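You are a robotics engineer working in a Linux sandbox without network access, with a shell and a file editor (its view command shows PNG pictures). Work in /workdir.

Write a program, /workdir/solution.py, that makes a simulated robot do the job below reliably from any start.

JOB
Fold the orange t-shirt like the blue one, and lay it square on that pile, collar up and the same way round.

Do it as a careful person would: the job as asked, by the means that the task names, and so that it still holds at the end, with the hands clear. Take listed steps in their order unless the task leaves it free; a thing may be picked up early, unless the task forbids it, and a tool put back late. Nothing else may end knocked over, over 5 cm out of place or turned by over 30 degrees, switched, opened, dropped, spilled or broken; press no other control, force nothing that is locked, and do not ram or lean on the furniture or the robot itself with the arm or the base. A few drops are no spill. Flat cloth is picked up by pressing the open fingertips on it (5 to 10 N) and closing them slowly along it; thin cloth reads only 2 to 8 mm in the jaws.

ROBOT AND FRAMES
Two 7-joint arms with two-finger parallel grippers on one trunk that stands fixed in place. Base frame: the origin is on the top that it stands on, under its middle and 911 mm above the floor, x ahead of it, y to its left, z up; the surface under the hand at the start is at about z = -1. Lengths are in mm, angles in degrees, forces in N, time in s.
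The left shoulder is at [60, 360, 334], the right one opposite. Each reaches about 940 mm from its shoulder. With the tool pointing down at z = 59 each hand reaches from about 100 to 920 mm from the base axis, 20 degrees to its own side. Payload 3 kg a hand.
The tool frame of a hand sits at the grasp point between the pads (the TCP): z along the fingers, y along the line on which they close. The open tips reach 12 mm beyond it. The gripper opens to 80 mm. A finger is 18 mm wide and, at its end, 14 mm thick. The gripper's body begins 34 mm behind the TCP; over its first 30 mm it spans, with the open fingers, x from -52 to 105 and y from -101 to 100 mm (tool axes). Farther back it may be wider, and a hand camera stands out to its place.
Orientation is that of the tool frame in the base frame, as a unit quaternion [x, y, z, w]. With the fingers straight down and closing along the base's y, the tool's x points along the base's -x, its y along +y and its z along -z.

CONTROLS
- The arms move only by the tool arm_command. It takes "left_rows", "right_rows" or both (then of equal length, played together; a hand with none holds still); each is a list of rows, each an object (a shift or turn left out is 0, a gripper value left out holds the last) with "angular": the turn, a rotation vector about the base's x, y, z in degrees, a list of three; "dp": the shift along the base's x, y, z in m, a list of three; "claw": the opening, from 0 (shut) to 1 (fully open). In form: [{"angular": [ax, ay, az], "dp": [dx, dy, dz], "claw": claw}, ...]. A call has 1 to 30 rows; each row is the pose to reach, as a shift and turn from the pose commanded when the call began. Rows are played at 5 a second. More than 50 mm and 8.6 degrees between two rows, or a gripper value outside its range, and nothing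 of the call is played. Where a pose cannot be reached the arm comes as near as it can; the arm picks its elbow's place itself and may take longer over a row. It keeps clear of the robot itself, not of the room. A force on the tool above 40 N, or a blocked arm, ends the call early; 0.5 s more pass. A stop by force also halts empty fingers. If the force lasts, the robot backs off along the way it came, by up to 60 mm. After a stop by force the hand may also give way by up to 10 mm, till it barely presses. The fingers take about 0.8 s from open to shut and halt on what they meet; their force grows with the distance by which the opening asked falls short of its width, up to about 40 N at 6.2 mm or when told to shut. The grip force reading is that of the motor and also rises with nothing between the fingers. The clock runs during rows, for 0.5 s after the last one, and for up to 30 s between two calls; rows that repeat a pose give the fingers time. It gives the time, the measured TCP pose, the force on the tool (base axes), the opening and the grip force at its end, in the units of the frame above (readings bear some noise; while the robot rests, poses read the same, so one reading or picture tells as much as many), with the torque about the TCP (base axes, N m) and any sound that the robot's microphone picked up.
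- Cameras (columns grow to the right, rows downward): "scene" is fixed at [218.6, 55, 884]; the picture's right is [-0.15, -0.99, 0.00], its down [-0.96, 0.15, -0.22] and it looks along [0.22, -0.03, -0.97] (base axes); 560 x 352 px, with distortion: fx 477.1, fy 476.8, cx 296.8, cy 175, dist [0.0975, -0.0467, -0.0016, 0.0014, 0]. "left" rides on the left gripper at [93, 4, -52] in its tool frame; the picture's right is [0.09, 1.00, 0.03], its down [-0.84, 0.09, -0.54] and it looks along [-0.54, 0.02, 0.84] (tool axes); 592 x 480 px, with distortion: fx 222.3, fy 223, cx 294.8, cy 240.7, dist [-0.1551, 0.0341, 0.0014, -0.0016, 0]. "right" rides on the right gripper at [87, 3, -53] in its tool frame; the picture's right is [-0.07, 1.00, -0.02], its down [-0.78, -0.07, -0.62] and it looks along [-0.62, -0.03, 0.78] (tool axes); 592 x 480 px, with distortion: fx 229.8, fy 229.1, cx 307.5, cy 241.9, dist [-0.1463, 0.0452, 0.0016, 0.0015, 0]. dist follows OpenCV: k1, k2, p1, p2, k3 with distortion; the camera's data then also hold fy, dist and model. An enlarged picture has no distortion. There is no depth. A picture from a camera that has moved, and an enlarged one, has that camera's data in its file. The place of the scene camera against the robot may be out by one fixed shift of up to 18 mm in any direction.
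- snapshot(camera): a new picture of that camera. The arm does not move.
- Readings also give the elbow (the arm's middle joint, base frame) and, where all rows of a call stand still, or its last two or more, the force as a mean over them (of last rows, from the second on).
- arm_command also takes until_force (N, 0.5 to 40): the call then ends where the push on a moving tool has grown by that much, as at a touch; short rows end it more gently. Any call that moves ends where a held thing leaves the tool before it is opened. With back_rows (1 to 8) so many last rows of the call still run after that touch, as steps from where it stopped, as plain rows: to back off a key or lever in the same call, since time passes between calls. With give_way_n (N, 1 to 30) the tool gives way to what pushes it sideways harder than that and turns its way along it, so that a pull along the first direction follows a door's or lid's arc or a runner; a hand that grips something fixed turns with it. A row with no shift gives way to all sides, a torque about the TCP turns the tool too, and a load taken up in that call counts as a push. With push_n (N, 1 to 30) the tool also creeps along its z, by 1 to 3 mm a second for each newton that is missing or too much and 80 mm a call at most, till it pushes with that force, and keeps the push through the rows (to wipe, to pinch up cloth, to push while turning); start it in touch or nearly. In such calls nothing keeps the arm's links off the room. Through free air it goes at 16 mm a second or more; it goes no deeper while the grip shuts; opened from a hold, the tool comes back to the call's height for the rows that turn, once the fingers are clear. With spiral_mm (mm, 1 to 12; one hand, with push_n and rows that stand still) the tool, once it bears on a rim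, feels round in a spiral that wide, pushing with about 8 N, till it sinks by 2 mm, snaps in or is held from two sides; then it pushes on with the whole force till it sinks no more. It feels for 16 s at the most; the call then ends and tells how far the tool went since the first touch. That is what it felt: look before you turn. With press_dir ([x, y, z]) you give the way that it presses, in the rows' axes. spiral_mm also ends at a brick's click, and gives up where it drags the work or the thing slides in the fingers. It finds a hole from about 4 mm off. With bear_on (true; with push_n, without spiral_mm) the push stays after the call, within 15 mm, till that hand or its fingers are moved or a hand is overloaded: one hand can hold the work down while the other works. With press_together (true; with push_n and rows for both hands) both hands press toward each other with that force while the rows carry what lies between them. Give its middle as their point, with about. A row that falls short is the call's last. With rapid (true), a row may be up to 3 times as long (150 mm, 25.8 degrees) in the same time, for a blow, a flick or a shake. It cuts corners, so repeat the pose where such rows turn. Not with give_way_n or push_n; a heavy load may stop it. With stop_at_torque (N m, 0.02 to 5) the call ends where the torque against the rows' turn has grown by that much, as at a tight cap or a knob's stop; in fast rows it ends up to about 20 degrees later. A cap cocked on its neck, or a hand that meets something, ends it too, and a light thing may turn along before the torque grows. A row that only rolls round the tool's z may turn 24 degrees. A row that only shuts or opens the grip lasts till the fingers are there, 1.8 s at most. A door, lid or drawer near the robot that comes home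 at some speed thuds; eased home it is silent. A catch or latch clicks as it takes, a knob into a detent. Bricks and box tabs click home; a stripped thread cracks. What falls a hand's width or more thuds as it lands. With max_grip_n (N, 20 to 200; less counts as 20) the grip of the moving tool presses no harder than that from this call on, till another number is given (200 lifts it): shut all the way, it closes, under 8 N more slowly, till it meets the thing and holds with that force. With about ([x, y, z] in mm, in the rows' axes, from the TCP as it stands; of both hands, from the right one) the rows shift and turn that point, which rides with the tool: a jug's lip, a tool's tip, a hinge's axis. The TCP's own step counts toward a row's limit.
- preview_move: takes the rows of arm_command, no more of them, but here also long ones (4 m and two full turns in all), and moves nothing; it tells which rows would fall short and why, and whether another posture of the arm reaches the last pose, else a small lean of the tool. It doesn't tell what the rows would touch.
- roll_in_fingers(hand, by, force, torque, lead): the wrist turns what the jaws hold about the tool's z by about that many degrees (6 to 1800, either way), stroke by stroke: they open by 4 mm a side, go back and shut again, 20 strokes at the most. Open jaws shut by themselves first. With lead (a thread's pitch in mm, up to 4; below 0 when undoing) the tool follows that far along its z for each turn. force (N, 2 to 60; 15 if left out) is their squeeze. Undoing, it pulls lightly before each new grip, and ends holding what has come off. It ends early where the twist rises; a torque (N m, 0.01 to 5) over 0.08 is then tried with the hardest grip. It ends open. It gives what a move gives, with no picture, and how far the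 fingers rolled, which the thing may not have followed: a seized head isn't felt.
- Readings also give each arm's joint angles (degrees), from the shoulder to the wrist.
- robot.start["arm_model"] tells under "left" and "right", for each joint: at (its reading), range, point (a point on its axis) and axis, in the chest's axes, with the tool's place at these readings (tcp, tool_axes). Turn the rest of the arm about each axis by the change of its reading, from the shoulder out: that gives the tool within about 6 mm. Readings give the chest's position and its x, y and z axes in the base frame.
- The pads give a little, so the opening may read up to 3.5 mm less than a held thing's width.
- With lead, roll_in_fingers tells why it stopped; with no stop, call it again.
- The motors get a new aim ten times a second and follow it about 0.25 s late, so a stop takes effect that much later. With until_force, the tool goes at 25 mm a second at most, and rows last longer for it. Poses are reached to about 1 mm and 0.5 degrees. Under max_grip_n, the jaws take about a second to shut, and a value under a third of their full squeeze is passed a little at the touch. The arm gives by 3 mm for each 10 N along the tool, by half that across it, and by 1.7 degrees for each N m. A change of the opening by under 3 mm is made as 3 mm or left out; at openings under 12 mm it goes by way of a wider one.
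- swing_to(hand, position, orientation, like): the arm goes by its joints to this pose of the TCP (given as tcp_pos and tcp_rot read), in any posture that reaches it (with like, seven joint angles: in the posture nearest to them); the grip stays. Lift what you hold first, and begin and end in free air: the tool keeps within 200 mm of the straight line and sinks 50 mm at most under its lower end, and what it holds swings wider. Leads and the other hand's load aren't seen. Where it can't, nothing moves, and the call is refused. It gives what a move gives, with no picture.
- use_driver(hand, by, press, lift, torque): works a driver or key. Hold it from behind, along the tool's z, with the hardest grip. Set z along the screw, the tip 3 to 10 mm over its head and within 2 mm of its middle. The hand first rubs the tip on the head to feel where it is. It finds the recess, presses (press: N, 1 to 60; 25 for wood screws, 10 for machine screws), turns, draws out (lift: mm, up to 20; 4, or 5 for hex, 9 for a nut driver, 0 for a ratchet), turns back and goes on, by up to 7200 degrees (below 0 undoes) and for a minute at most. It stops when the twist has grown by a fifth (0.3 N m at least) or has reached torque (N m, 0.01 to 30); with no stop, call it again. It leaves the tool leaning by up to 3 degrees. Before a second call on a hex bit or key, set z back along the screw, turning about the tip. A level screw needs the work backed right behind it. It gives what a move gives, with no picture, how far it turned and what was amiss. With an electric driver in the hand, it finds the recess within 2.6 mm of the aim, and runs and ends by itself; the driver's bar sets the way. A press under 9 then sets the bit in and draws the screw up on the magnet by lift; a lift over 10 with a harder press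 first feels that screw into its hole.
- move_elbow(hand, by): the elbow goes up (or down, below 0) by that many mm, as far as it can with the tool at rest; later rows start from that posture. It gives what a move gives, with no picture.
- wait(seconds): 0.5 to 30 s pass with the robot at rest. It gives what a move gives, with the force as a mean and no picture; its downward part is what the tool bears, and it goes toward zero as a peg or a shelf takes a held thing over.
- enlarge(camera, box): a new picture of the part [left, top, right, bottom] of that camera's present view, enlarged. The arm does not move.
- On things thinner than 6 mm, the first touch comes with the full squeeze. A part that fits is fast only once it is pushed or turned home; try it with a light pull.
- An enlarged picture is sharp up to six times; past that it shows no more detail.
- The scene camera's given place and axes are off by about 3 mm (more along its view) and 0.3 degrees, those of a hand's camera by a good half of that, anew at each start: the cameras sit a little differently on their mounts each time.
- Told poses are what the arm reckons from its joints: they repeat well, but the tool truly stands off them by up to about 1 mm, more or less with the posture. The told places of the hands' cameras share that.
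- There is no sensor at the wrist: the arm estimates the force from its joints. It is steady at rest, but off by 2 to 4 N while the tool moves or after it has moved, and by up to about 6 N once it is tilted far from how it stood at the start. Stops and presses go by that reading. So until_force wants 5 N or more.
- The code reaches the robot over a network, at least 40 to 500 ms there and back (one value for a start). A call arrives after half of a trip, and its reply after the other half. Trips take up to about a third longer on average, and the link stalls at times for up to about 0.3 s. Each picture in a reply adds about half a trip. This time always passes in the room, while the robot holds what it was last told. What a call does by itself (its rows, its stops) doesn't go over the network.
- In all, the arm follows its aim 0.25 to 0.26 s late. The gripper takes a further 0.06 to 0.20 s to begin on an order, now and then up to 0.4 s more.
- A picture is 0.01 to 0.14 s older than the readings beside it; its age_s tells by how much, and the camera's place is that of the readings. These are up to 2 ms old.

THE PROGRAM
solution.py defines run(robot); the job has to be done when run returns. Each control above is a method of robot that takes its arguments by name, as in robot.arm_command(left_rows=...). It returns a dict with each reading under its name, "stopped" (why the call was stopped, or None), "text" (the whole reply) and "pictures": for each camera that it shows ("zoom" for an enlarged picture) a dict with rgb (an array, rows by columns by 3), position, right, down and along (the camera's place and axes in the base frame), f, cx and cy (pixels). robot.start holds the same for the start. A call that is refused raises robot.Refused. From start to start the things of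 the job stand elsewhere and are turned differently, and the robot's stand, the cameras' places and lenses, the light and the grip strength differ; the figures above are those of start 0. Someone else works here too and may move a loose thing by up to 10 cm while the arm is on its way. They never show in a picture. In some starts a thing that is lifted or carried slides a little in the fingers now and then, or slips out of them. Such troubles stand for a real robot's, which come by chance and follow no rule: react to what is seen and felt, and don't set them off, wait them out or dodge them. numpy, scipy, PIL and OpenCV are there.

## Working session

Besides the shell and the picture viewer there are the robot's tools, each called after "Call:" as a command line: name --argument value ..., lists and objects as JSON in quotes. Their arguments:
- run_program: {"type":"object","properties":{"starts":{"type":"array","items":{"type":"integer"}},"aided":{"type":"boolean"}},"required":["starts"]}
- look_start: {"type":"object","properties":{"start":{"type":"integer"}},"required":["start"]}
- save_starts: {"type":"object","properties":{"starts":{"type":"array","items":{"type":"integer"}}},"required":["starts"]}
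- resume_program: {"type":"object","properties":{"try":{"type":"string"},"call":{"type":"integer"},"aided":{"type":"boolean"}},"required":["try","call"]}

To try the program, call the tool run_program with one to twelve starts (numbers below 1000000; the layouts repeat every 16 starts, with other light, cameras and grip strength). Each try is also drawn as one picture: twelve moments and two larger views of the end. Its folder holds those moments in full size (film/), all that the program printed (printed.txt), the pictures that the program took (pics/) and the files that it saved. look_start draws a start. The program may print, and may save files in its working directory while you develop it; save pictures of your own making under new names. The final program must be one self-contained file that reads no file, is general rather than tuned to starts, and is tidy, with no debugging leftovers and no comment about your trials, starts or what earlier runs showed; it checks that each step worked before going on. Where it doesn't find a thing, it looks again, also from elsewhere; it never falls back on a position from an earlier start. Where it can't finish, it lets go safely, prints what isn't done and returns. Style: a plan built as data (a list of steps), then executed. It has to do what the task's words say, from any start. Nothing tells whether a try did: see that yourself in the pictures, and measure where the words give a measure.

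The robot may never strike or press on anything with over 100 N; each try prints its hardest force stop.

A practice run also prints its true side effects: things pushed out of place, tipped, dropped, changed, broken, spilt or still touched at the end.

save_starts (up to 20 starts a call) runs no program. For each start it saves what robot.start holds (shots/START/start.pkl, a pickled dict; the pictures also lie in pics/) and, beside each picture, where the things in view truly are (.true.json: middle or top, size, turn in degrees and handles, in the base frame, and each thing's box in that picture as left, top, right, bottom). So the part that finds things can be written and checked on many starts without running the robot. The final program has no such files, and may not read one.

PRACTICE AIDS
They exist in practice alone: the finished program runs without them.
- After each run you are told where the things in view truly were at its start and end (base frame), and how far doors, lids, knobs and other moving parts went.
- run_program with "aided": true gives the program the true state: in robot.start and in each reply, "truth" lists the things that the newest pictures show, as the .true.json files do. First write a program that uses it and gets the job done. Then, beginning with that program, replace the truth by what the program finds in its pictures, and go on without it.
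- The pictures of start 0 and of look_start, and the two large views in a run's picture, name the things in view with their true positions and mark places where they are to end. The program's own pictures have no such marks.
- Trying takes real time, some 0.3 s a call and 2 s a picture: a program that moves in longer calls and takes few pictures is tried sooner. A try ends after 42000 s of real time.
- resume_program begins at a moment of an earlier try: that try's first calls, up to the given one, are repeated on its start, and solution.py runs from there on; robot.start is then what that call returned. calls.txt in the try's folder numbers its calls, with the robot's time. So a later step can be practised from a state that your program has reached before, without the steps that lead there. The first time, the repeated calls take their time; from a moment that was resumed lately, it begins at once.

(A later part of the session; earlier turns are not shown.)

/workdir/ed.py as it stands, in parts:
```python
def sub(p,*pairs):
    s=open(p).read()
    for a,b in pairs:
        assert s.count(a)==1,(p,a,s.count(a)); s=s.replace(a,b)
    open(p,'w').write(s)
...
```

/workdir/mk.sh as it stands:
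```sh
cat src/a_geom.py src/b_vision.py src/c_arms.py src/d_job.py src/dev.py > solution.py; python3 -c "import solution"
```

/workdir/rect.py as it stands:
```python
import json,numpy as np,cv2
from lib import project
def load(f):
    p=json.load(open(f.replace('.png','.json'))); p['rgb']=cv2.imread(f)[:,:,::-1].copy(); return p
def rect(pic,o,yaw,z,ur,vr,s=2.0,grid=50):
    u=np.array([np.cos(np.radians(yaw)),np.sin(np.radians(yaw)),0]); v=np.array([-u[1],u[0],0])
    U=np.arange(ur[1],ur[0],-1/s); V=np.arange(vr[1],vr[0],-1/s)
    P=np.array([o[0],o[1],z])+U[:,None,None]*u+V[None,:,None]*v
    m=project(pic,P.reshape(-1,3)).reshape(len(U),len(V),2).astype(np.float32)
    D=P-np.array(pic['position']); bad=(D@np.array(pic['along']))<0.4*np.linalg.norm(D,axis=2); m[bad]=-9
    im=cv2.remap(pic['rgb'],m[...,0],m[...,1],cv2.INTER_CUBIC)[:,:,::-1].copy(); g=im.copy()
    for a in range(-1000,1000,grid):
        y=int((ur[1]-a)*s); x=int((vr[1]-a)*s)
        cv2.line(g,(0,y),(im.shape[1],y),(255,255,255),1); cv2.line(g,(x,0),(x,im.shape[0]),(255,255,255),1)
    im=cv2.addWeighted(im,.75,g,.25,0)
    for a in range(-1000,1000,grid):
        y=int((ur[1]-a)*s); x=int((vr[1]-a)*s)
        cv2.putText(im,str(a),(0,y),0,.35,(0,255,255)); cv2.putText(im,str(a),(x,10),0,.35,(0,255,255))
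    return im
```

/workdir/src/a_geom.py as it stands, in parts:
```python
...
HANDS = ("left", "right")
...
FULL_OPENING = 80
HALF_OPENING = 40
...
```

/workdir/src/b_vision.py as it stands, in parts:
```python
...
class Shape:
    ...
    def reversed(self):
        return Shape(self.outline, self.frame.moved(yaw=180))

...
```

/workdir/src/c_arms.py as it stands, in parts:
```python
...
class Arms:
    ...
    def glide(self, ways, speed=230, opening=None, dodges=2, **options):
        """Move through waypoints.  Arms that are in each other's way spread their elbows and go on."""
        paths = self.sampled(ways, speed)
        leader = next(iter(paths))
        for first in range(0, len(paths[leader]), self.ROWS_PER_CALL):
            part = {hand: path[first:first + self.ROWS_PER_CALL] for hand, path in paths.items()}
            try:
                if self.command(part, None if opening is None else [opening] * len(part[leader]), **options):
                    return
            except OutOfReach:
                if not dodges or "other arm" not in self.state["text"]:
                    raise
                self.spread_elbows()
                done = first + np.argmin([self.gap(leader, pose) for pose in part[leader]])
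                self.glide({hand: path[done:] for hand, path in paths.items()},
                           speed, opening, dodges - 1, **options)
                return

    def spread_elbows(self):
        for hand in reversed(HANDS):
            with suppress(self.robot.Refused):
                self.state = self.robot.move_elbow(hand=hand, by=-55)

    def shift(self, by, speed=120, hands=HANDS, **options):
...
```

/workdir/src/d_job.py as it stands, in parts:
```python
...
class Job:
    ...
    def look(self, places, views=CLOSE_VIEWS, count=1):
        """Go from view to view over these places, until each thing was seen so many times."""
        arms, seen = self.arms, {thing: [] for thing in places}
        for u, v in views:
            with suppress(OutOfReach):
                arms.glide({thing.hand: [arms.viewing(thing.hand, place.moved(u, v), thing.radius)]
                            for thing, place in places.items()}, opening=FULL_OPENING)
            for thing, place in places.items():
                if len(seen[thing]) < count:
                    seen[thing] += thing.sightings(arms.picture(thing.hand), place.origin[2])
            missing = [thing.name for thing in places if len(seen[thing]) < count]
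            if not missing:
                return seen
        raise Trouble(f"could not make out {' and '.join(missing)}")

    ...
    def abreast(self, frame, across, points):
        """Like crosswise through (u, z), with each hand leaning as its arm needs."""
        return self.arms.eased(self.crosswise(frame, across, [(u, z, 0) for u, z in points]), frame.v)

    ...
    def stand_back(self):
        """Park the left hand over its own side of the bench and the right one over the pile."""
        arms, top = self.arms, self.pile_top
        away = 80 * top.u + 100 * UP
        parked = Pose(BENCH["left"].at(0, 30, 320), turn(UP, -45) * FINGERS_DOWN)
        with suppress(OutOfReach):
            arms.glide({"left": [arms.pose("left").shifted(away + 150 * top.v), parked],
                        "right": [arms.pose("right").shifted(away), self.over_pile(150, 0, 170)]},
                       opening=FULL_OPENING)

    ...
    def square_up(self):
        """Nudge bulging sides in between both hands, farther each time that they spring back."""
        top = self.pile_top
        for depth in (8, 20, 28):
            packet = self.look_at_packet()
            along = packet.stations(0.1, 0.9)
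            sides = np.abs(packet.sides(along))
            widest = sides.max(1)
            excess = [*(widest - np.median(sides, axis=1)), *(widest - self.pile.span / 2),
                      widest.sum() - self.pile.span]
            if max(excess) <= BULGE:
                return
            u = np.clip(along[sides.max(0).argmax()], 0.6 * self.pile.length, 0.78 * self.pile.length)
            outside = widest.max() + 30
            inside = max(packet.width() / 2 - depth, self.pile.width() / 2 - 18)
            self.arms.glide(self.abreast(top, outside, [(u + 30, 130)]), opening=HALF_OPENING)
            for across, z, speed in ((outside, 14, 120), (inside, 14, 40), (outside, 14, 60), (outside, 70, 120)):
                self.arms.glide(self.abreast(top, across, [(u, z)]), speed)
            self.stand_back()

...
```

```bash
cd /workdir && cat src/a_geom.py src/b_vision.py
```

```text
"""Fold a t-shirt that lies face up and lay it on the pile of folded ones.

The shirt stays face up, so every fold goes underneath it.  The hands pinch it
on a fold line, lift that line and trail the cloth back down: first along its
length for the sides, then across its middle, and that last time onto the pile.
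Lengths are in mm, angles in degrees, forces in N.
"""
from contextlib import suppress
from dataclasses import dataclass
from functools import partial
from typing import Callable

import cv2
import numpy as np
from scipy.spatial.transform import Rotation

HANDS = ("left", "right")
SIDE = {"left": 1, "right": -1}
UP = np.array([0.0, 0.0, 1.0])
FINGERS_DOWN = Rotation.from_quat([0, 1, 0, 0])
FULL_OPENING = 80
HALF_OPENING = 40
TIP = 12                # from the TCP to the fingertips


class Trouble(Exception):
    """A step did not do what it was meant to."""


class OutOfReach(Trouble):
    """A hand ended short of its place without having met anything."""


# ------------------------------------------------------------------ geometry

def turn(axis, degrees):
    return Rotation.from_rotvec(np.asarray(axis, float) * degrees, degrees=True)


def wrap(degrees):
    return (degrees + 180) % 360 - 180


class Frame:
    """A level frame on a garment: u towards the collar, v to the left, z up."""

    def __init__(self, origin, yaw):
        self.origin = np.array(origin, float)
        self.yaw = float(wrap(yaw))
        self.u = turn(UP, yaw).apply([1, 0, 0])
        self.v = np.cross(UP, self.u)

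    def at(self, u, v=0, z=0):
        return self.origin + u * self.u + v * self.v + z * UP

    def moved(self, u=0, v=0, z=0, yaw=0):
        return Frame(self.at(u, v, z), self.yaw + yaw)

    def local(self, points):
        return (np.asarray(points) - self.origin) @ np.array([self.u, self.v]).T


# -------------------------------------------------------------------- vision

@dataclass(frozen=True)
class Colour:
    hue: float          # the middle of the hues that it may show
    cast: float         # how far light and camera may shift that hue
    spread: float       # how far the hue varies on one garment


ORANGE = Colour(hue=11, cast=16, spread=9)
BLUE = Colour(hue=226, cast=24, spread=12)
ZOOM = 2                # pictures are upsampled for smoother outlines


def camera(picture):
    """The axes, the lens matrix and the distortion of the picture's camera."""
    lens = [[picture["f"], 0, picture["cx"]],
            [0, picture.get("fy", picture["f"]), picture["cy"]],
            [0, 0, 1]]
    axes = [picture["right"], picture["down"], picture["along"]]
    return [np.array(part, float) for part in (axes, lens, picture.get("dist", [0] * 5))]


def rays(picture, pixels):
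    """Directions, in the base frame, in which these pixels look."""
    axes, lens, distortion = camera(picture)
    flat = cv2.undistortPointsIter(np.asarray(pixels, float).reshape(-1, 1, 2), lens, distortion,
                                   None, None, (cv2.TERM_CRITERIA_COUNT, 30, 0))[:, 0]
    return np.c_[flat, np.ones(len(flat))] @ axes


def tints(picture, points):
    """How the colours that show at these points differ from grey."""
    axes, lens, distortion = camera(picture)
    seen = np.subtract(points, picture["position"]) @ axes.T
    pixels, _ = cv2.projectPoints(seen, np.zeros(3), np.zeros(3), lens, distortion)
    rgb = cv2.remap(np.asarray(picture["rgb"], np.float32) + 1, pixels.astype(np.float32), None,
                    cv2.INTER_LINEAR, borderMode=cv2.BORDER_REPLICATE)[:, 0]
    return rgb / rgb.sum(1, keepdims=True) - 1 / 3


class Patch:
    """A region of one colour in a picture, kept as the rays along its rim."""

    def __init__(self, picture, rim):
        pixels = (rim.reshape(-1, 2) + 0.5) / ZOOM - 0.5
        self.picture = picture
        self.eye = np.array(picture["position"], float)
        self.rays = rays(picture, pixels)
        size = np.array(picture["rgb"].shape[1::-1])
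        self.whole = bool((pixels > 1).all() and (pixels < size - 2).all()
                          and (self.rays[:, 2] < -0.1).all())

    def outline(self, z):
        """The rim, supposing that it lies at this height."""
        return self.eye + self.rays * (z - self.eye[2]) / np.minimum(self.rays[:, 2:], -0.05)

    def moments(self, z):
        return cv2.moments(self.outline(z)[:, :2].astype(np.float32).reshape(-1, 1, 2))

    def area(self, z):
        return self.moments(z)["m00"]

    def middle(self, z):
        m = self.moments(z)
        return np.array([m["m10"] / m["m00"], m["m01"] / m["m00"], z])


def disc(radius):
    return cv2.getStructuringElement(cv2.MORPH_ELLIPSE, (2 * radius + 1,) * 2)


def patches(picture, colour):
    """The regions of about this colour, each bounded by its own exact hue."""
    rgb = cv2.GaussianBlur(np.asarray(picture["rgb"], np.float32) / 255, (0, 0), 0.7)
    rgb = cv2.resize(rgb, None, fx=ZOOM, fy=ZOOM, interpolation=cv2.INTER_LINEAR)
    hue, saturation, value = cv2.split(cv2.cvtColor(rgb, cv2.COLOR_RGB2HSV))
    hue = wrap(hue - colour.hue)
    seeds = ((abs(hue) < colour.cast) & (saturation > 0.2) & (value > 0.1)).astype(np.uint8)
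    found = []
    for _ in range(8):
        depth = cv2.distanceTransform(np.pad(seeds, 1), cv2.DIST_L2, 3)[1:-1, 1:-1]
        _, radius, _, centre = cv2.minMaxLoc(depth)
        if radius < 5 * ZOOM:
            break
        core = cv2.circle(np.zeros_like(seeds), centre, int(radius), 1, -1) > 0
        alike = ((abs(hue - np.median(hue[core])) < colour.spread)
                 & (saturation > 0.5 * np.median(saturation[core]))
                 & (value > 0.4 * np.median(value[core]))).astype(np.uint8)
        _, labels = cv2.connectedComponents(cv2.morphologyEx(alike, cv2.MORPH_OPEN, disc(3)))
        label = np.bincount(labels[core]).argmax()
        seeds[core] = 0
        if label:
            region = cv2.dilate((labels == label).astype(np.uint8), disc(3)) & alike
            region = cv2.dilate(region, disc(1))
            rims, _ = cv2.findContours(region, cv2.RETR_EXTERNAL, cv2.CHAIN_APPROX_NONE)
            rim = max(rims, key=cv2.contourArea)
            cv2.drawContours(seeds, [rim], -1, 0, -1)
            found.append(Patch(picture, rim))
    return found


def height_between(first, second):
    """The height at which two views of one flat thing agree, and the gap left there."""
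    low, high = (first.middle(z) - second.middle(z) for z in (0, 50))
    slope = (high - low) / 50
    z = -(low @ slope) / (slope @ slope)
    return z, np.linalg.norm(low + z * slope)


class Shape:
    """A garment's outline in a frame of its own, as a grid of 1 mm cells."""

    def __init__(self, outline, frame):
        self.outline, self.frame = outline, frame
        points = frame.local(outline)
        self.bounds = np.array([points.min(0), points.max(0)])
        self.low = np.floor(self.bounds[0])
        cells = np.round(points - self.low).astype(np.int32)
        grid = np.zeros(cells.max(0) + 1, np.uint8)
        self.grid = cv2.fillPoly(grid, [np.ascontiguousarray(cells[:, ::-1])], 1) > 0
        self.length = points[:, 0].max()
        self.span = 2 * abs(points[:, 1]).max()
        self.area = int(self.grid.sum())
        self.centre = frame.moved(u=self.length / 2)
        self.left_tip = frame.moved(*points[points[:, 1].argmax()])

    def cut(self, axis, places):
        index = np.round(np.asarray(places) - self.low[axis]).astype(int)
        lines = (self.grid.T if axis else self.grid).take(index, axis=0, mode="clip")
        first, last = lines.argmax(-1), lines.shape[-1] - 1 - lines[..., ::-1].argmax(-1)
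        return first + self.low[1 - axis], last + self.low[1 - axis]

    def sides(self, u):
        """v of the right and the left edge at these u."""
        return self.cut(0, u)

    def ends(self, v):
        """u of the near and the far edge at these v."""
        return self.cut(1, v)

    def stations(self, start, stop):
        """Evenly spaced u between two shares of the length."""
        return self.low[0] + np.linspace(start, stop, 25) * len(self.grid)

    def width(self, start=0.15, stop=0.85):
        right, left = self.sides(self.stations(start, stop))
        return float(np.median(left - right))

    def squared(self, start, stop):
        """With u along the side edges of that stretch, from the middle of the near edge."""
        shape = self
        for _ in range(2):
            u = shape.stations(start, stop)
            middle = np.mean(shape.sides(u), axis=0)
            slope = np.median((middle[12:] - middle[:13]) / (u[12:] - u[:13]))
            shape = Shape(shape.outline, shape.frame.moved(
                v=np.median(middle - slope * u), yaw=np.degrees(np.arctan(slope))))
        near = np.median(shape.ends(np.linspace(-0.35, 0.35, 25) * shape.width(start, stop))[0])
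        return Shape(shape.outline, shape.frame.moved(u=near))

    def reversed(self):
        return Shape(self.outline, self.frame.moved(yaw=180))

    def notch(self):
        """How deep the far edge dips in its middle, as a neck does."""
        far = self.ends(np.linspace(-0.42, 0.42, 45) * self.width())[1]
        return (far[:15].max() + far[30:].max()) / 2 - np.median(far[19:26])

    def symmetry(self):
        """The share of the outline's area that its mirror image covers."""
        right, left = self.sides(self.stations(0.02, 0.98))
        return 2 * np.minimum(-right, left).clip(0).sum() / (left - right).sum()


def boxed(outline):
    """The outline in the frame of its tightest rectangle, u along the longer side."""
    (x, y), (a, b), angle = cv2.minAreaRect(outline[:, :2].astype(np.float32))
    return Shape(outline, Frame([x, y, outline[0, 2]], angle if a > b else angle + 90))


def as_open_shirt(patch, z):
    """The patch as a spread t-shirt, or None if it is not one."""
    if not patch.whole or not 6e4 < patch.area(z) < 3.5e5:
        return None
    outline, middle = patch.outline(z), patch.middle(z)
    trials = [Shape(outline[::3], Frame(middle, yaw)) for yaw in range(0, 360, 3)]
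    sleeved = [s for s in trials if s.width(0.65, 0.85) > 1.15 * s.width(0.05, 0.5)
               and s.width(0.03, 0.1) > 0.85 * s.width(0.05, 0.5)]
    if not sleeved:
        return None
    shirt = Shape(outline, max(sleeved, key=Shape.symmetry).frame).squared(0.05, 0.5)
    return shirt if shirt.symmetry() > 0.94 and shirt.notch() > 4 else None


def as_folded_shirt(patch, z):
    """The patch as a folded t-shirt with u towards its collar, or None if it is not one."""
    if not patch.whole or not 1.5e4 < patch.area(z) < 9e4:
        return None
    box = boxed(patch.outline(z))
    if box.grid.mean() < 0.8:
        return None
    return max(box, box.reversed(), key=Shape.notch).squared(0.15, 0.8)


def as_packet(patch, z):
    """The patch as a finished packet, whose print may run over its edge, or None."""
    if not patch.whole or not 1.5e4 < patch.area(z) < 6e4:
        return None
    box = boxed(patch.outline(z))
    return box if box.grid.mean() > 0.6 else None


@dataclass(frozen=True)
class Sighting:
    patch: Patch
    shape: Shape


@dataclass(frozen=True)
class Thing:
    name: str
    colour: Colour
    recognise: Callable
    hand: str           # whose camera is sent to it
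    radius: float       # how much that camera has to take in

    def sightings(self, picture, z):
        """A list with the thing as this picture shows it, empty if it does not."""
        found = [Sighting(patch, self.recognise(patch, z)) for patch in patches(picture, self.colour)]
        return [sighting for sighting in found if sighting.shape][:1]


SHIRT = Thing("the spread orange t-shirt", ORANGE, as_open_shirt, "left", 300)
STRIP = Thing("the orange t-shirt with its sides folded", ORANGE, as_folded_shirt, "left", 280)
PACKET = Thing("the folded orange t-shirt", ORANGE, as_packet, "right", 175)
PILE = Thing("the folded blue t-shirt", BLUE, as_folded_shirt, "right", 175)


def relocated(shape, pictures, colour):
    """The same shape where it lies now, going by whatever parts of its rim show."""
    cell, search = 2, 130
    frame = shape.centre
    model = frame.local(shape.outline)
    inner = int(np.linalg.norm(model, axis=1).max() / cell) + 6
    outer = inner + search // cell

    def drawn(outlines, half):
        rim, body = np.zeros((2, 2 * half + 1, 2 * half + 1), np.float32)
        for points in outlines:
            cells = [np.round(points / cell + half).astype(np.int32)]
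            cv2.polylines(rim, cells, True, 1)
            cv2.fillPoly(body, cells, 1)
        return cv2.GaussianBlur(rim, (0, 0), 1.5), body

    z = frame.origin[2]
    seen = [frame.local(patch.outline(z)) for picture in pictures
            for patch in patches(picture, colour)
            if 0.15 < patch.area(z) / shape.area < 1.5
            and np.linalg.norm(frame.local(patch.middle(z))) < outer * cell]
    rim, body = drawn(seen, outer)
    best = (0, None)
    for yaw in range(-30, 31):
        model_rim, model_body = drawn([Frame([0, 0, 0], -yaw).local(np.c_[model, 0 * model[:, 0]])], inner)
        on_rim = cv2.matchTemplate(rim, model_rim, cv2.TM_CCORR) / (model_rim ** 2).sum()
        inside = cv2.matchTemplate(body, model_body, cv2.TM_CCORR) / model_body.sum()
        _, score, _, place = cv2.minMaxLoc(on_rim + inside)
        if score > best[0]:
            best = (score, frame.moved(*(np.array(place) * cell - search), yaw=yaw))
    score, found = best
    if score < 0.5:
        return None
    outline = found.origin + model @ np.array([found.u, found.v])
    return Shape(outline, found.moved(u=-shape.length / 2))


def displacement(before, after):
    return float(np.linalg.norm(before.outline - after.outline, axis=1).max())



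def tip_touches(shirt, picture):
    """Whether something other than the table, in shade or glare, shows beside the left sleeve's tip."""
    middle = shirt.centre.origin
    table = np.median(tints(picture, middle + 1.1 * (shirt.outline - middle)), axis=0)
    beside = tints(picture, [shirt.left_tip.at(u, v) for u in (-6, 0, 6) for v in (14, 17, 20)])
    share = np.clip(beside @ table / (table @ table + 1e-9), 0, 1.5)
    return np.median(np.linalg.norm(beside - np.outer(share, table), axis=1)) > 0.14
```

```bash
cd /workdir && cat src/dev.py; cat ed.py; cat show.py; ls runs/032_start171 runs/032_start171/pics; for d in runs/032*; do echo $d; grep '^@' $d/log.txt | grep -E 'packet|measure_strip|lay'; done
```

```text
# ---- development wrapper
import pickle, time, traceback, re
class Spy:
    def __init__(s,r): s.r=r; s.start=r.start; s.Refused=r.Refused; s.truth={}; s.pics={}; s.f=open('log.txt','w'); s.n=0; s.take(r.start)
    def take(s,rep):
        s.pics.update(rep.get('pictures') or {})
        for t in rep.get('truth') or []: s.truth[t['name']]=t
    def log(s,*a): print(*a,file=s.f,flush=True)
    def __getattr__(s,name):
        def call(**kw):
            rep=getattr(s.r,name)(**kw); s.take(rep); s.n+=1
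            if 'left_tcp_pos' in rep and name not in('snapshot','enlarge'):
                ex=[l[:200] for l in rep['text'].split('\n') if not l.startswith(('left_','right_','chest','t:','left joints','right joints'))]
                s.log(f" #{s.n} t={rep['t']}",*[f"{h[0].upper()} {np.round(rep[h+'_tcp_pos']).astype(int)} fz={rep[h+'_contact_force'][2]} w={rep[h+'_grip_width']} g={rep[h+'_finger_force']} q={np.round(rep[h+'_joint angles']).astype(int).tolist()}" for h in HANDS],*ex)
            return rep
        return call
def project(pic,P):
    P=np.atleast_2d(np.array(P,float))-np.array(pic['position'])
    z=P@np.array(pic['along']); x=P@np.array(pic['right'])/z; y=P@np.array(pic['down'])/z
    k1,k2,p1,p2,k3=pic.get('dist',[0]*5); r2=x*x+y*y; g=1+k1*r2+k2*r2**2
    return np.stack([pic['f']*x*g+pic['cx'],pic['f']*y*g+pic['cy']],-1)
def ri(x): return np.round(x).astype(int).tolist()
def margin(spy,job):
    a=job.arms; d=a.pose('right').position-a.pose('left').position; d/=np.linalg.norm(d)
    t=spy.preview_move(left_rows=[{'dp':(d*3*k/1000).tolist()} for k in range(1,25)],right_rows=[{} if 0 else {'dp':[0,0,0]} for k in range(1,25)])['text']
    m=re.search(r'row (\d+): ([^;)]*)',t); return (3*int(m[1]),m[2][-12:]) if m else 'free'
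def report(spy,job,name):
    T=spy.truth.get('orange t-shirt'); L=lambda *a: spy.log('@'+name,*a); W=[job.arms.opening(h) for h in HANDS]
    if name=='measure': L('table',round(job.table,1),'pile',ri(job.pile.frame.origin),'W',job.pile.width(),'L',round(job.pile.length),'touch',job.sleeve_touches,'span',round(job.shirt.span))
    if name=='pinch_side': L('moved',LAST.get('moved'),'table',round(job.table,1),W)
    if name in('pinch_middle','bring_to_pile'): L('moved',LAST.get('moved'),W)
    if name=='measure_strip':
        s=job.strip; r,l=s.sides(s.length*np.array([.04,.25,.5,.75,.88])); L('r',ri(r),'l',ri(l),'L',round(s.length),*(['own',ri(s.frame.local(T['own_corners'])),'neck',ri(s.frame.local(T['neck']))] if T else []))
        f=job.pile.frame; pickle.dump(dict(o=f.origin,yaw=f.yaw,so=s.frame.origin,syaw=s.frame.yaw,spic=spy.pics['left']),open('pile.pkl','wb'))
    if name=='lay': L(ri(job.release_point()))
    if name=='inspect':
        f=job.pile.frame; a=job.arms
        if T: L('corn',ri(f.local(T['corners'])),'own',ri(f.local(T['own_corners'])),'neck',ri(f.local(T['neck'])),'h',round(T['top_z']-job.table-48))
        pass
        box=[f.at(u,v,z) for u in (-25,240) for v in (-115,115) for z in (-25,45)]
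        q=project(spy.pics['right'],box); lo=np.maximum(q.min(0),0); hi=np.minimum(q.max(0),[591,479])
        spy.enlarge(camera='right',box=[int(lo[0]),int(lo[1]),int(hi[0]),int(hi[1])])
LAST={}
real_run=run
def run(robot):
    spy=Spy(robot); t0=time.time()
    global displacement
    d0=displacement
    def displacement(a,b): LAST['moved']=round(d0(a,b)); return d0(a,b)
    l0=Job.look_at_packet
    def lap(job):
        p=l0(job); sd=np.abs(p.sides(p.stations(.1,.9))); spy.log('@packet edges',ri(p.bounds-job.pile.bounds),'size',p.grid.shape,'pile',job.pile.grid.shape,'bulge',ri(sd.max(1)-np.median(sd,axis=1))); return p
    Job.look_at_packet=lap
    def wrapped(f):
        def g(job):
            try: f(job)
            except Exception as e: spy.log('@FAIL',f.__name__,repr(e)); spy.log(traceback.format_exc()); raise
            report(spy,job,f.__name__)
        return g
    w={s.action:wrapped(s.action) for s in PLAN}
    PLAN[:]=[Step(s.aim,w[s.action],w.get(s.retry_from)) for s in PLAN]
    real_run(spy)
def sub(p,*pairs):
    s=open(p).read()
    for a,b in pairs:
        assert s.count(a)==1,(p,a,s.count(a)); s=s.replace(a,b)
    open(p,'w').write(s)
def between(p,a,b,new):
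    s=open(p).read(); i=s.index(a); j=s.index(b,i); open(p,'w').write(s[:i]+new+s[j:])
# top views (rectified, pile frame, blue's box drawn) and side zooms of a batch
import glob,sys,pickle,numpy as np,cv2
from rect import load,rect
T=[]
for d in sys.argv[1:]:
    try: p=pickle.load(open(d+'/pile.pkl','rb'))
    except: continue
    z=sorted(glob.glob(d+'/pics/*_zoom.png'))
    top=z[-1] if len(z)>0 else sorted(glob.glob(d+'/pics/*_right.png'))[-1]
    s=1.2; im=rect(load(top),p['o'],p['yaw'],p['o'][2]+18,(-35,250),(-135,135),s,grid=1000)
    cv2.rectangle(im,(int((135-88.5)*s),int((250-213)*s)),(int((135+88.5)*s),int(250*s)),(255,255,0),1)
    cv2.putText(im,d[5:],(5,25),0,.5,(255,255,255))
    side=np.zeros((130,im.shape[1],3),np.uint8)
    if len(z)>1:
        a=cv2.imread(z[-2])[::-1,::-1]; h,w=a.shape[:2]; side=cv2.resize(a[int(h*.36):int(h*.74),int(w*.13):int(w*.87)],side.shape[1::-1],interpolation=cv2.INTER_AREA)
    T.append(np.vstack([im,side]) if len(z)>1 else im)
while len(T)%4: T.append(T[0]*0)
cv2.imwrite('m1.png',np.vstack([np.hstack(T[i:i+4]) for i in range(0,len(T),4)]))
runs/032_start171:
calls.txt
film
film.png
log.txt
pics
pile.pkl
printed.txt
solution.py

runs/032_start171/pics:
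000_left.json
000_left.png
000_right.json
000_right.png
000_scene.json
000_scene.png
002_left.json
002_left.png
003_right.json
003_right.png
006_left.json
006_left.png
007_right.json
007_right.png
009_left.json
009_left.png
010_right.json
010_right.png
027_left.json
027_left.png
028_right.json
028_right.png
030_left.json
030_left.png
032_right.json
032_right.png
034_left.json
034_left.png
035_right.json
035_right.png
053_left.json
053_left.png
054_right.json
054_right.png
056_left.json
056_left.png
058_right.json
058_right.png
067_left.json
067_left.png
068_right.json
068_right.png
088_right.json
088_right.png
runs/032_start160
@measure_strip r [-80, -78, -78, -88, -81] l [74, 78, 80, 77, 75] L 438
@lay [57, 57, 38]
@packet edges [[-9, -16], [5, -1]] size (230, 195) pile (217, 181) bulge [9, 8]
@packet edges [[-9, -9], [5, -2]] size (231, 188) pile (217, 181) bulge [6, 5]
@packet edges [[-9, -9], [6, 0]] size (230, 190) pile (217, 181) bulge [5, 9]
runs/032_start162
@measure_strip r [-80, -79, -80, -86, -77] l [75, 80, 82, 78, 80] L 440
@lay [42, 35, 20]
@packet edges [[-4, 3], [9, 18]] size (227, 194) pile (214, 179) bulge [4, 10]
@packet edges [[-4, 3], [10, 7]] size (229, 183) pile (214, 179) bulge [3, 4]
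@packet edges [[-5, 3], [10, 7]] size (230, 183) pile (214, 179) bulge [4, 5]
runs/032_start163
@measure_strip r [-78, -82, -81, -83, -79] l [83, 81, 83, 80, 81] L 442
@lay [34, 35, 0]
@packet edges [[-12, -2], [9, 4]] size (233, 185) pile (213, 179) bulge [3, 3]
@packet edges [[-12, -3], [9, 4]] size (233, 186) pile (213, 179) bulge [3, 3]
runs/032_start166
@measure_strip r [-77, -81, -81, -81, -77] l [82, 81, 81, 81, 82] L 442
@lay [39, 35, 12]
@packet edges [[-6, -17], [9, 8]] size (230, 204) pile (215, 180) bulge [11, 7]
@packet edges [[-6, -15], [9, 4]] size (229, 198) pile (215, 180) bulge [11, 4]
@packet edges [[-5, -6], [8, 2]] size (228, 187) pile (215, 180) bulge [6, 2]
@packet edges [[-5, -5], [8, 2]] size (229, 187) pile (215, 180) bulge [6, 2]
runs/032_start168
@measure_strip r [-79, -81, -82, -82, -79] l [78, 81, 83, 81, 83] L 446
@lay [34, 35, 0]
@packet edges [[-5, -2], [11, 6]] size (232, 188) pile (215, 181) bulge [7, 4]
@packet edges [[-5, -2], [11, 6]] size (231, 188) pile (215, 181) bulge [6, 3]
runs/032_start169
@measure_strip r [-82, -83, -82, -83, -78] l [76, 80, 83, 81, 79] L 447
@lay [57, 57, 38]
@packet edges [[-7, 2], [8, 1]] size (234, 183) pile (218, 184) bulge [2, 5]
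@packet edges [[-6, 2], [8, 1]] size (233, 183) pile (218, 184) bulge [2, 5]
runs/032_start170
@measure_strip r [-78, -79, -80, -83, -76] l [77, 79, 82, 79, 78] L 438
@lay [40, 35, 14]
@packet edges [[-8, -2], [2, 5]] size (228, 190) pile (218, 182) bulge [5, 8]
@packet edges [[-8, -2], [2, 6]] size (227, 190) pile (218, 182) bulge [4, 9]
runs/032_start171
@measure_strip r [-82, -84, -89, -87, -86] l [84, 86, 88, 87, 87] L 446
@lay [51, 46, 32]
@packet edges [[-8, -16], [9, 8]] size (232, 204) pile (215, 180) bulge [5, 5]
runs/032_start173
@measure_strip r [-77, -80, -80, -80, -76] l [79, 81, 80, 78, 77] L 443
@lay [42, 35, 18]
@packet edges [[-6, -9], [12, -5]] size (231, 183) pile (215, 179) bulge [7, 6]
@packet edges [[-6, -9], [12, -6]] size (231, 183) pile (215, 179) bulge [7, 6]
runs/032_start174
@measure_strip r [-77, -81, -79, -80, -74] l [81, 81, 80, 77, 77] L 439
@lay [59, 60, 40]
@packet edges [[-7, -4], [4, 4]] size (228, 190) pile (217, 182) bulge [6, 8]
@packet edges [[-7, -5], [3, 4]] size (227, 190) pile (217, 182) bulge [6, 8]
runs/032_start175
@measure_strip r [-81, -83, -81, -79, -77] l [85, 83, 82, 79, 83] L 438
@lay [51, 46, 32]
@packet edges [[-8, -27], [5, 7]] size (230, 215) pile (216, 182) bulge [16, 8]
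@packet edges [[-8, -22], [5, 4]] size (229, 207) pile (216, 182) bulge [11, 5]
@packet edges [[-8, -14], [6, -2]] size (230, 194) pile (216, 182) bulge [5, 0]
@packet edges [[-8, -14], [6, -2]] size (230, 194) pile (216, 182) bulge [6, 2]
```

```bash
cd /workdir && cp -r src src_v4 && python3 - <<'P'
from ed import *
sub('src/c_arms.py',
("                self.spread_elbows()\n","                self.move_elbows(-55)\n"),
("""    def spread_elbows(self):
        for hand in reversed(HANDS):
            with suppress(self.robot.Refused):
                self.state = self.robot.move_elbow(hand=hand, by=-55)
""","""    def move_elbows(self, rise):
        for hand in reversed(HANDS):
            with suppress(self.robot.Refused):
                self.state = self.robot.move_elbow(hand=hand, by=rise)
"""))
sub('src/d_job.py',
('''        """Park the left hand over its own side of the bench and the right one over the pile."""''',
 '''        """Park the left hand on its own side and the right one over the pile, elbows up."""'''),
("""                       opening=FULL_OPENING)

    # Tidying""","""                       opening=FULL_OPENING)
        arms.move_elbows(150)

    # Tidying"""),
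("""            self.arms.glide(self.abreast(top, outside, [(u + 30, 130)]), opening=HALF_OPENING)
            for across, z, speed in ((outside, 14, 120), (inside, 14, 40), (outside, 14, 60), (outside, 70, 120)):
                self.arms.glide(self.abreast(top, across, [(u, z)]), speed)
""","""            nudge = [(outside, 14, 120), (inside, 14, 40), (outside, 14, 60), (outside, 70, 120)]
            with suppress(OutOfReach):
                self.arms.glide(self.abreast(top, outside, [(u + 30, 130)]), opening=HALF_OPENING)
                for across, z, speed in nudge:
                    self.arms.glide(self.abreast(top, across, [(u, z)]), speed)
"""))
sub('src/b_vision.py',("max())\n\n\n\ndef tip_touches","max())\n\n\ndef tip_touches"))
P
sh mk.sh && python3 fake.py 024_start28 12 2>&1 | tail -5
```

```text
                 ~~~~~~~~~~~~~~~~~~~~~^^^^^^^^^^^^^^^^^^^^
  File "/workdir/solution.py", line 927, in call
    rep=getattr(s.r,name)(**kw); s.take(rep); s.n+=1
        ~~~~~~~^^^^^^^^^^
AttributeError: 'Fake' object has no attribute 'move_elbow'
```

```bash
cd /workdir && cat fake.py
```

```text
# kinematic stand-in that replays a run's pictures, to catch coding errors
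import pickle,glob,numpy as np,sys,time
from rect import load
from scipy.spatial.transform import Rotation as R
import solution as S
class Fake:
    class Refused(Exception): pass
    def __init__(s,d,n):
        s.start=pickle.load(open(f'shots/{n}/start.pkl','rb')); s.st=dict(s.start,stopped=None,text=''); s.k=0
        s.q=[load(f) for f in sorted(glob.glob(f'runs/{d}/pics/*.png'))[3:] if 'zoom' not in f]; s.q+=[s.q[-1]]*5
    def snapshot(s,camera): return {'pictures':{camera:s.q.pop(0)}}
    def enlarge(s,**k): return {}
    def swing_to(s,**k): return dict(s.st,pictures={})
    def arm_command(s,**kw):
        for h in S.HANDS:
            rows=kw.get(h+'_rows')
            if not rows: continue
            assert len(rows)<=30
            d=np.array([[0,0,0]]+[r['dp'] for r in rows])*1000; a=R.from_rotvec([[0,0,0]]+[r['angular'] for r in rows],degrees=True)
            assert np.linalg.norm(np.diff(d,axis=0),axis=1).max()<=50 and np.degrees((a[1:]*a[:-1].inv()).magnitude()).max()<=8.6
            s.st[h+'_tcp_pos']=np.array(s.st[h+'_tcp_pos'])+d[-1]; s.st[h+'_tcp_pos'][2]=max(s.st[h+'_tcp_pos'][2],12); s.st[h+'_tcp_rot']=(a[-1]*R.from_quat(s.st[h+'_tcp_rot'])).as_quat()
            if 'claw' in rows[-1]: assert 0<=rows[-1]['claw']<=1; s.st[h+'_grip_width']=max(rows[-1]['claw']*80,8)
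        return dict(s.st,pictures={})
t=time.time(); S.run(Fake(sys.argv[1],int(sys.argv[2]))); print(*[l for l in open('log.txt') if not l.startswith(' #')],time.time()-t)
```

```bash
cd /workdir && grep -q 'def move_elbow' fake.py || sed -i 's/    def swing_to(s,\*\*k): return dict(s.st,pictures={})/&\n    def move_elbow(s,**k): return dict(s.st,pictures={})/' fake.py; grep -n "move_elbows" src/*.py; sh mk.sh && python3 fake.py 024_start28 12 2>&1 | tail -12
```

```text
src/c_arms.py:134:                self.move_elbows(-55)
src/c_arms.py:140:    def move_elbows(self, rise):
src/d_job.py:288:        arms.move_elbows(150)
The orange t-shirt lies folded on the pile.
@measure table -3.7 pile [191, -224, 41] W 177.0 L 214 touch True span 519
 @pinch_side moved 11 table -3.0 [8, 8]
 @measure_strip r [-79, -79, -81, -87, -80] l [78, 79, 82, 80, 79] L 441
 @pinch_middle moved 7 [8, 8]
 @bring_to_pile moved 8 [8, 8]
 @lay [49, 43, 30]
 @packet edges [[-7, -14], [10, -1]] size (235, 195) pile (217, 182) bulge [9, 9]
 @packet edges [[-7, -14], [10, -1]] size (235, 195) pile (217, 182) bulge [9, 9]
 4.041729211807251
```

Call:
run_program --starts '[171,177,180,181,183,187,188,189,190,191,192]'

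```text
start 171: the program ran to its end; ended at 200 s after 92 calls; force stops 0; side effects: none; picture: runs/033_start171/film.png
truly, at the start (base frame, mm): orange t-shirt middle [463.0, 176.0, 2.0], its own corners (two of the hem, then the upper outer ends) [[200.0, 285.0, 1.0], [275.0, -39.0, 2.0], [632.0, -44.0, 2.0], [517.0, 447.0, 7.0]], the middle of its top edge [660.0, 222.0, 1.0], 100% lying open; splint basket middle [605.0, 577.0, 42.0], turned -80.0 degrees; cider vinegar bottle middle [900.0, 16.0, 106.0], turned -67.0 degrees; coffee strainer middle [819.0, 359.0, 21.0], turned 33.0 degrees; spreader disc middle [892.0, 248.0, 9.0], turned 33.0 degrees
truly, at the end (base frame, mm): orange t-shirt middle [311.0, -239.0, 59.0], its own corners (two of the hem, then the upper outer ends) [[410.0, -231.0, 61.0], [412.0, -254.0, 61.0], [373.0, -198.0, 69.0], [367.0, -286.0, 64.0]], the middle of its top edge [421.0, -242.0, 61.0], 26% lying open; folded blue t-shirt middle [319.0, -236.0, 35.0]; folded yellow t-shirt middle [314.0, -241.0, 17.0]; linen board middle [318.0, -239.0, 3.0], turned -92.0 degrees
truly, parts that move: peninsula drawer slides from 0 (shut) to 382 (open) mm: 59 at the start, 59 to 59 on the way, 59 at the end
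The orange t-shirt lies folded on the pile.

start 177: the program ran to its end; ended at 99 s after 53 calls; force stops 0; side effects: none; picture: runs/033_start177/film.png
truly, at the start (base frame, mm): orange t-shirt middle [531.0, 129.0, -4.0], its own corners (two of the hem, then the upper outer ends) [[342.0, 344.0, -5.0], [267.0, 19.0, -4.0], [585.0, -142.0, -4.0], [699.0, 349.0, -4.0]], the middle of its top edge [728.0, 83.0, -5.0], 100% lying open; folded blue t-shirt middle [379.0, -262.0, 31.0]; oregano shaker middle [540.0, 583.0, 40.0], turned 34.0 degrees; folded yellow t-shirt middle [372.0, -268.0, 11.0]; linen board middle [377.0, -266.0, -2.0], turned -101.0 degrees; splint basket middle [736.0, 507.0, 36.0], turned -98.0 degrees; cider vinegar bottle middle [923.0, -65.0, 101.0], turned 179.0 degrees
truly, at the end (base frame, mm): orange t-shirt middle [362.0, -261.0, 51.0], its own corners (two of the hem, then the upper outer ends) [[476.0, -261.0, 53.0], [469.0, -304.0, 55.0], [389.0, -208.0, 54.0], [371.0, -337.0, 56.0]], the middle of its top edge [472.0, -272.0, 55.0], 24% lying open; folded blue t-shirt middle [378.0, -262.0, 29.0]; folded yellow t-shirt middle [372.0, -267.0, 11.0]; linen board middle [377.0, -266.0, -2.0], turned -101.0 degrees
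truly, parts that move: peninsula drawer slides from 0 (shut) to 382 (open) mm: -0 at the start, -0 to -0 on the way, -0 at the end
The orange t-shirt lies folded on the pile.

start 180: the program ran to its end; ended at 130 s after 66 calls; force stops 0; side effects: none; picture: runs/033_start180/film.png
truly, at the start (base frame, mm): orange t-shirt middle [479.0, 159.0, -7.0], its own corners (two of the hem, then the upper outer ends) [[266.0, 348.0, -8.0], [231.0, 17.0, -7.0], [567.0, -104.0, -7.0], [619.0, 398.0, -7.0]], the middle of its top edge [681.0, 138.0, -8.0], 100% lying open; splint basket middle [528.0, 573.0, 33.0], turned -89.0 degrees; green goblet middle [912.0, 73.0, 66.0], turned 48.0 degrees; spreader disc middle [777.0, 288.0, 0.0], turned -3.0 degrees
truly, at the end (base frame, mm): orange t-shirt middle [345.0, -272.0, 48.0], its own corners (two of the hem, then the upper outer ends) [[447.0, -243.0, 50.0], [450.0, -285.0, 48.0], [371.0, -209.0, 55.0], [412.0, -301.0, 47.0]], the middle of its top edge [454.0, -253.0, 50.0], 27% lying open; folded blue t-shirt middle [355.0, -274.0, 27.0]; folded yellow t-shirt middle [350.0, -281.0, 8.0]; linen board middle [354.0, -278.0, -6.0], turned -82.0 degrees
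truly, parts that move: peninsula drawer slides from 0 (shut) to 382 (open) mm: -0 at the start, -0 to -0 on the way, -0 at the end
The orange t-shirt lies folded on the pile.

start 181: the program ran to its end; ended at 100 s after 53 calls; force stops 0; side effects: none; picture: runs/033_start181/film.png
truly, at the start (base frame, mm): orange t-shirt middle [447.0, 119.0, -7.0], its own corners (two of the hem, then the upper outer ends) [[252.0, 328.0, -8.0], [187.0, 2.0, -7.0], [509.0, -151.0, -7.0], [609.0, 344.0, -6.0]], the middle of its top edge [645.0, 79.0, -8.0], 100% lying open; splint basket middle [634.0, 542.0, 33.0], turned -103.0 degrees; corn relish jar middle [317.0, 570.0, 52.0], turned 39.0 degrees; green goblet middle [863.0, -105.0, 66.0], turned 39.0 degrees; folded blue t-shirt middle [346.0, -259.0, 28.0]; coffee strainer middle [821.0, 244.0, 13.0], turned 37.0 degrees; folded yellow t-shirt middle [343.0, -266.0, 8.0]; linen board middle [346.0, -263.0, -5.0], turned -77.0 degrees
truly, at the end (base frame, mm): orange t-shirt middle [333.0, -263.0, 49.0], its own corners (two of the hem, then the upper outer ends) [[436.0, -213.0, 49.0], [448.0, -254.0, 52.0], [337.0, -195.0, 55.0], [387.0, -328.0, 52.0]], the middle of its top edge [438.0, -232.0, 53.0], 25% lying open; folded blue t-shirt middle [346.0, -259.0, 27.0]; folded yellow t-shirt middle [342.0, -266.0, 8.0]; linen board middle [346.0, -263.0, -5.0], turned -77.0 degrees
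truly, parts that move: peninsula drawer slides from 0 (shut) to 382 (open) mm: 0 at the start, 0 to 0 on the way, 0 at the end
The orange t-shirt lies folded on the pile.

start 183: the program ran to its end; ended at 135 s after 63 calls; force stops 0; side effects: none; picture: runs/033_start183/film.png
truly, at the start (base frame, mm): orange t-shirt middle [530.0, 103.0, -8.0], its own corners (two of the hem, then the upper outer ends) [[283.0, 246.0, -8.0], [315.0, -85.0, -8.0], [668.0, -137.0, -7.0], [619.0, 365.0, -7.0]], the middle of its top edge [731.0, 122.0, -8.0], 100% lying open; folded blue t-shirt middle [361.0, -229.0, 28.0]; linen board middle [359.0, -233.0, -6.0], turned -99.0 degrees; black olives can middle [476.0, 596.0, 45.0], turned 176.0 degrees; splint basket middle [737.0, 553.0, 33.0], turned -74.0 degrees; spreader disc middle [865.0, 251.0, 0.0], turned -47.0 degrees
truly, at the end (base frame, mm): orange t-shirt middle [343.0, -226.0, 48.0], its own corners (two of the hem, then the upper outer ends) [[463.0, -212.0, 48.0], [454.0, -287.0, 50.0], [369.0, -173.0, 50.0], [350.0, -308.0, 55.0]], the middle of its top edge [453.0, -238.0, 47.0], 25% lying open; folded blue t-shirt middle [360.0, -229.0, 26.0]; folded yellow t-shirt middle [354.0, -234.0, 7.0]; linen board middle [359.0, -233.0, -6.0], turned -99.0 degrees
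truly, parts that move: peninsula drawer slides from 0 (shut) to 382 (open) mm: 40.4 at the start, 40.4 to 40.4 on the way, 40.4 at the end
The orange t-shirt lies folded on the pile.

start 187: the program ran to its end; ended at 202 s after 90 calls; force stops 1, the hardest at 54 N; side effects: none; picture: runs/033_start187/film.png
truly, at the start (base frame, mm): orange t-shirt middle [463.0, 176.0, 2.0], its own corners (two of the hem, then the upper outer ends) [[200.0, 285.0, 1.0], [275.0, -39.0, 2.0], [632.0, -44.0, 2.0], [517.0, 447.0, 7.0]], the middle of its top edge [660.0, 222.0, 1.0], 100% lying open; splint basket middle [605.0, 577.0, 42.0], turned -80.0 degrees; folded blue t-shirt middle [320.0, -235.0, 37.0]; cider vinegar bottle middle [900.0, 16.0, 106.0], turned -67.0 degrees; folded yellow t-shirt middle [314.0, -241.0, 17.0]; coffee strainer middle [819.0, 359.0, 21.0], turned 33.0 degrees; linen board middle [318.0, -239.0, 3.0], turned -92.0 degrees
truly, at the end (base frame, mm): orange t-shirt middle [310.0, -235.0, 56.0], its own corners (two of the hem, then the upper outer ends) [[418.0, -217.0, 52.0], [412.0, -274.0, 54.0], [362.0, -183.0, 62.0], [362.0, -292.0, 57.0]], the middle of its top edge [417.0, -228.0, 53.0], 26% lying open; folded blue t-shirt middle [319.0, -235.0, 35.0]; folded yellow t-shirt middle [314.0, -241.0, 17.0]; linen board middle [318.0, -239.0, 3.0], turned -92.0 degrees
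truly, parts that move: peninsula drawer slides from 0 (shut) to 382 (open) mm: 59 at the start, 59 to 59 on the way, 59 at the end
Could not pinch it across its middle: stopped in row 6 (left hand): the force on the tool passed its limit at 54 N (the readings are from after the stop); the commanded pose is now the measured one.
The orange t-shirt lies folded on the pile.

start 188: the program ran to its end; ended at 183 s after 89 calls; force stops 0; side effects: none; picture: runs/033_start188/film.png
truly, at the start (base frame, mm): orange t-shirt middle [463.0, 142.0, 0.0], its own corners (two of the hem, then the upper outer ends) [[220.0, 291.0, 0.0], [244.0, -41.0, 0.0], [596.0, -101.0, 0.0], [558.0, 401.0, 3.0]], the middle of its top edge [665.0, 157.0, 0.0], 100% lying open; splint basket middle [596.0, 519.0, 40.0], turned -88.0 degrees; folded blue t-shirt middle [294.0, -202.0, 35.0]; folded yellow t-shirt middle [290.0, -209.0, 16.0]; linen board middle [294.0, -206.0, 2.0], turned -80.0 degrees
truly, at the end (base frame, mm): orange t-shirt middle [279.0, -202.0, 57.0], its own corners (two of the hem, then the upper outer ends) [[382.0, -127.0, 56.0], [381.0, -197.0, 69.0], [337.0, -158.0, 59.0], [324.0, -211.0, 64.0]], the middle of its top edge [374.0, -175.0, 52.0], 24% lying open; folded blue t-shirt middle [294.0, -202.0, 34.0]; folded yellow t-shirt middle [290.0, -209.0, 15.0]; linen board middle [294.0, -206.0, 2.0], turned -80.0 degrees; splint basket middle [596.0, 519.0, 40.0], turned -88.0 degrees
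truly, parts that move: peninsula drawer slides from 0 (shut) to 382 (open) mm: -0 at the start, -0 to -0 on the way, -0 at the end
The orange t-shirt lies folded on the pile.

start 189: the program ran to its end; ended at 106 s after 53 calls; force stops 0; side effects: none; picture: runs/033_start189/film.png
truly, at the start (base frame, mm): orange t-shirt middle [487.0, 278.0, 0.0], its own corners (two of the hem, then the upper outer ends) [[253.0, 441.0, -1.0], [258.0, 108.0, 0.0], [605.0, 28.0, 0.0], [598.0, 532.0, 0.0]], the middle of its top edge [690.0, 281.0, -1.0], 100% lying open; splint basket middle [458.0, 649.0, 40.0], turned -81.0 degrees; folded blue t-shirt middle [320.0, -128.0, 35.0]; folded yellow t-shirt middle [316.0, -136.0, 15.0]; linen board middle [319.0, -132.0, 2.0], turned -78.0 degrees
truly, at the end (base frame, mm): orange t-shirt middle [311.0, -127.0, 55.0], its own corners (two of the hem, then the upper outer ends) [[413.0, -75.0, 51.0], [416.0, -129.0, 59.0], [326.0, -59.0, 60.0], [361.0, -113.0, 52.0]], the middle of its top edge [416.0, -96.0, 53.0], 25% lying open; folded blue t-shirt middle [319.0, -128.0, 33.0]; folded yellow t-shirt middle [315.0, -136.0, 15.0]; linen board middle [319.0, -132.0, 2.0], turned -78.0 degrees
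truly, parts that move: peninsula drawer slides from 0 (shut) to 382 (open) mm: -0 at the start, -0 to -0 on the way, -0 at the end
The orange t-shirt lies folded on the pile.

start 190: the program ran to its end; ended at 102 s after 53 calls; force stops 0; side effects: none; picture: runs/033_start190/film.png
truly, at the start (base frame, mm): orange t-shirt middle [533.0, 75.0, 2.0], its own corners (two of the hem, then the upper outer ends) [[389.0, 322.0, 1.0], [253.0, 18.0, 2.0], [535.0, -202.0, 2.0], [740.0, 259.0, 2.0]], the middle of its top edge [718.0, -7.0, 1.0], 100% lying open; splint basket middle [745.0, 512.0, 42.0], turned -79.0 degrees; laundry starch box middle [961.0, -43.0, 70.0], turned 166.0 degrees; coffee strainer middle [867.0, 253.0, 22.0], turned 31.0 degrees
truly, at the end (base frame, mm): orange t-shirt middle [290.0, -199.0, 58.0], its own corners (two of the hem, then the upper outer ends) [[392.0, -209.0, 58.0], [366.0, -258.0, 62.0], [364.0, -174.0, 61.0], [326.0, -244.0, 56.0]], the middle of its top edge [394.0, -232.0, 50.0], 27% lying open; folded blue t-shirt middle [303.0, -207.0, 36.0]; linen board middle [301.0, -210.0, 4.0], turned -114.0 degrees; nutmeg shaker middle [279.0, 523.0, 46.0], turned -121.0 degrees
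truly, parts that move: peninsula drawer slides from 0 (shut) to 382 (open) mm: -0 at the start, -0 to -0 on the way, -0 at the end
The orange t-shirt lies folded on the pile.

start 191: the program ran to its end; ended at 122 s after 63 calls; force stops 0; side effects: none; picture: runs/033_start191/film.png
truly, at the start (base frame, mm): orange t-shirt middle [435.0, 119.0, -5.0], its own corners (two of the hem, then the upper outer ends) [[262.0, 345.0, -5.0], [165.0, 27.0, -5.0], [472.0, -156.0, -4.0], [618.0, 327.0, -4.0]], the middle of its top edge [629.0, 60.0, -5.0], 100% lying open; splint basket middle [688.0, 488.0, 36.0], turned -96.0 degrees; corn relish jar middle [840.0, -92.0, 54.0], turned 176.0 degrees; nutmeg shaker middle [876.0, 355.0, 39.0], turned 156.0 degrees; folded blue t-shirt middle [316.0, -299.0, 31.0]
truly, at the end (base frame, mm): orange t-shirt middle [302.0, -301.0, 51.0], its own corners (two of the hem, then the upper outer ends) [[408.0, -240.0, 49.0], [408.0, -322.0, 48.0], [324.0, -253.0, 52.0], [315.0, -375.0, 49.0]], the middle of its top edge [416.0, -284.0, 45.0], 26% lying open; folded blue t-shirt middle [315.0, -299.0, 29.0]; folded yellow t-shirt middle [310.0, -305.0, 10.0]; linen board middle [315.0, -303.0, -3.0], turned -87.0 degrees
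truly, parts that move: peninsula drawer slides from 0 (shut) to 382 (open) mm: 27.6 at the start, 27.6 to 27.6 on the way, 27.6 at the end
The orange t-shirt lies folded on the pile.

start 192: the program ran to its end; ended at 101 s after 53 calls; force stops 0; side effects: none; picture: runs/033_start192/film.png
truly, at the start (base frame, mm): orange t-shirt middle [419.0, 2.0, 1.0], its own corners (two of the hem, then the upper outer ends) [[226.0, 212.0, 1.0], [158.0, -114.0, 1.0], [479.0, -269.0, 2.0], [582.0, 225.0, 2.0]], the middle of its top edge [617.0, -40.0, 1.0], 100% lying open; cider vinegar bottle middle [799.0, -216.0, 106.0], turned 175.0 degrees; folded blue t-shirt middle [309.0, -364.0, 37.0]; splint basket middle [729.0, 423.0, 42.0], turned -102.0 degrees; folded yellow t-shirt middle [301.0, -367.0, 17.0]; linen board middle [306.0, -367.0, 3.0], turned -118.0 degrees
truly, at the end (base frame, mm): orange t-shirt middle [288.0, -354.0, 57.0], its own corners (two of the hem, then the upper outer ends) [[400.0, -403.0, 59.0], [371.0, -441.0, 62.0], [339.0, -301.0, 62.0], [265.0, -432.0, 63.0]], the middle of its top edge [389.0, -389.0, 61.0], 25% lying open; folded blue t-shirt middle [308.0, -364.0, 35.0]; folded yellow t-shirt middle [301.0, -367.0, 16.0]; linen board middle [306.0, -367.0, 3.0], turned -118.0 degrees
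truly, parts that move: peninsula drawer slides from 0 (shut) to 382 (open) mm: -0 at the start, -0 to -0 on the way, -0 at the end
The orange t-shirt lies folded on the pile.
```

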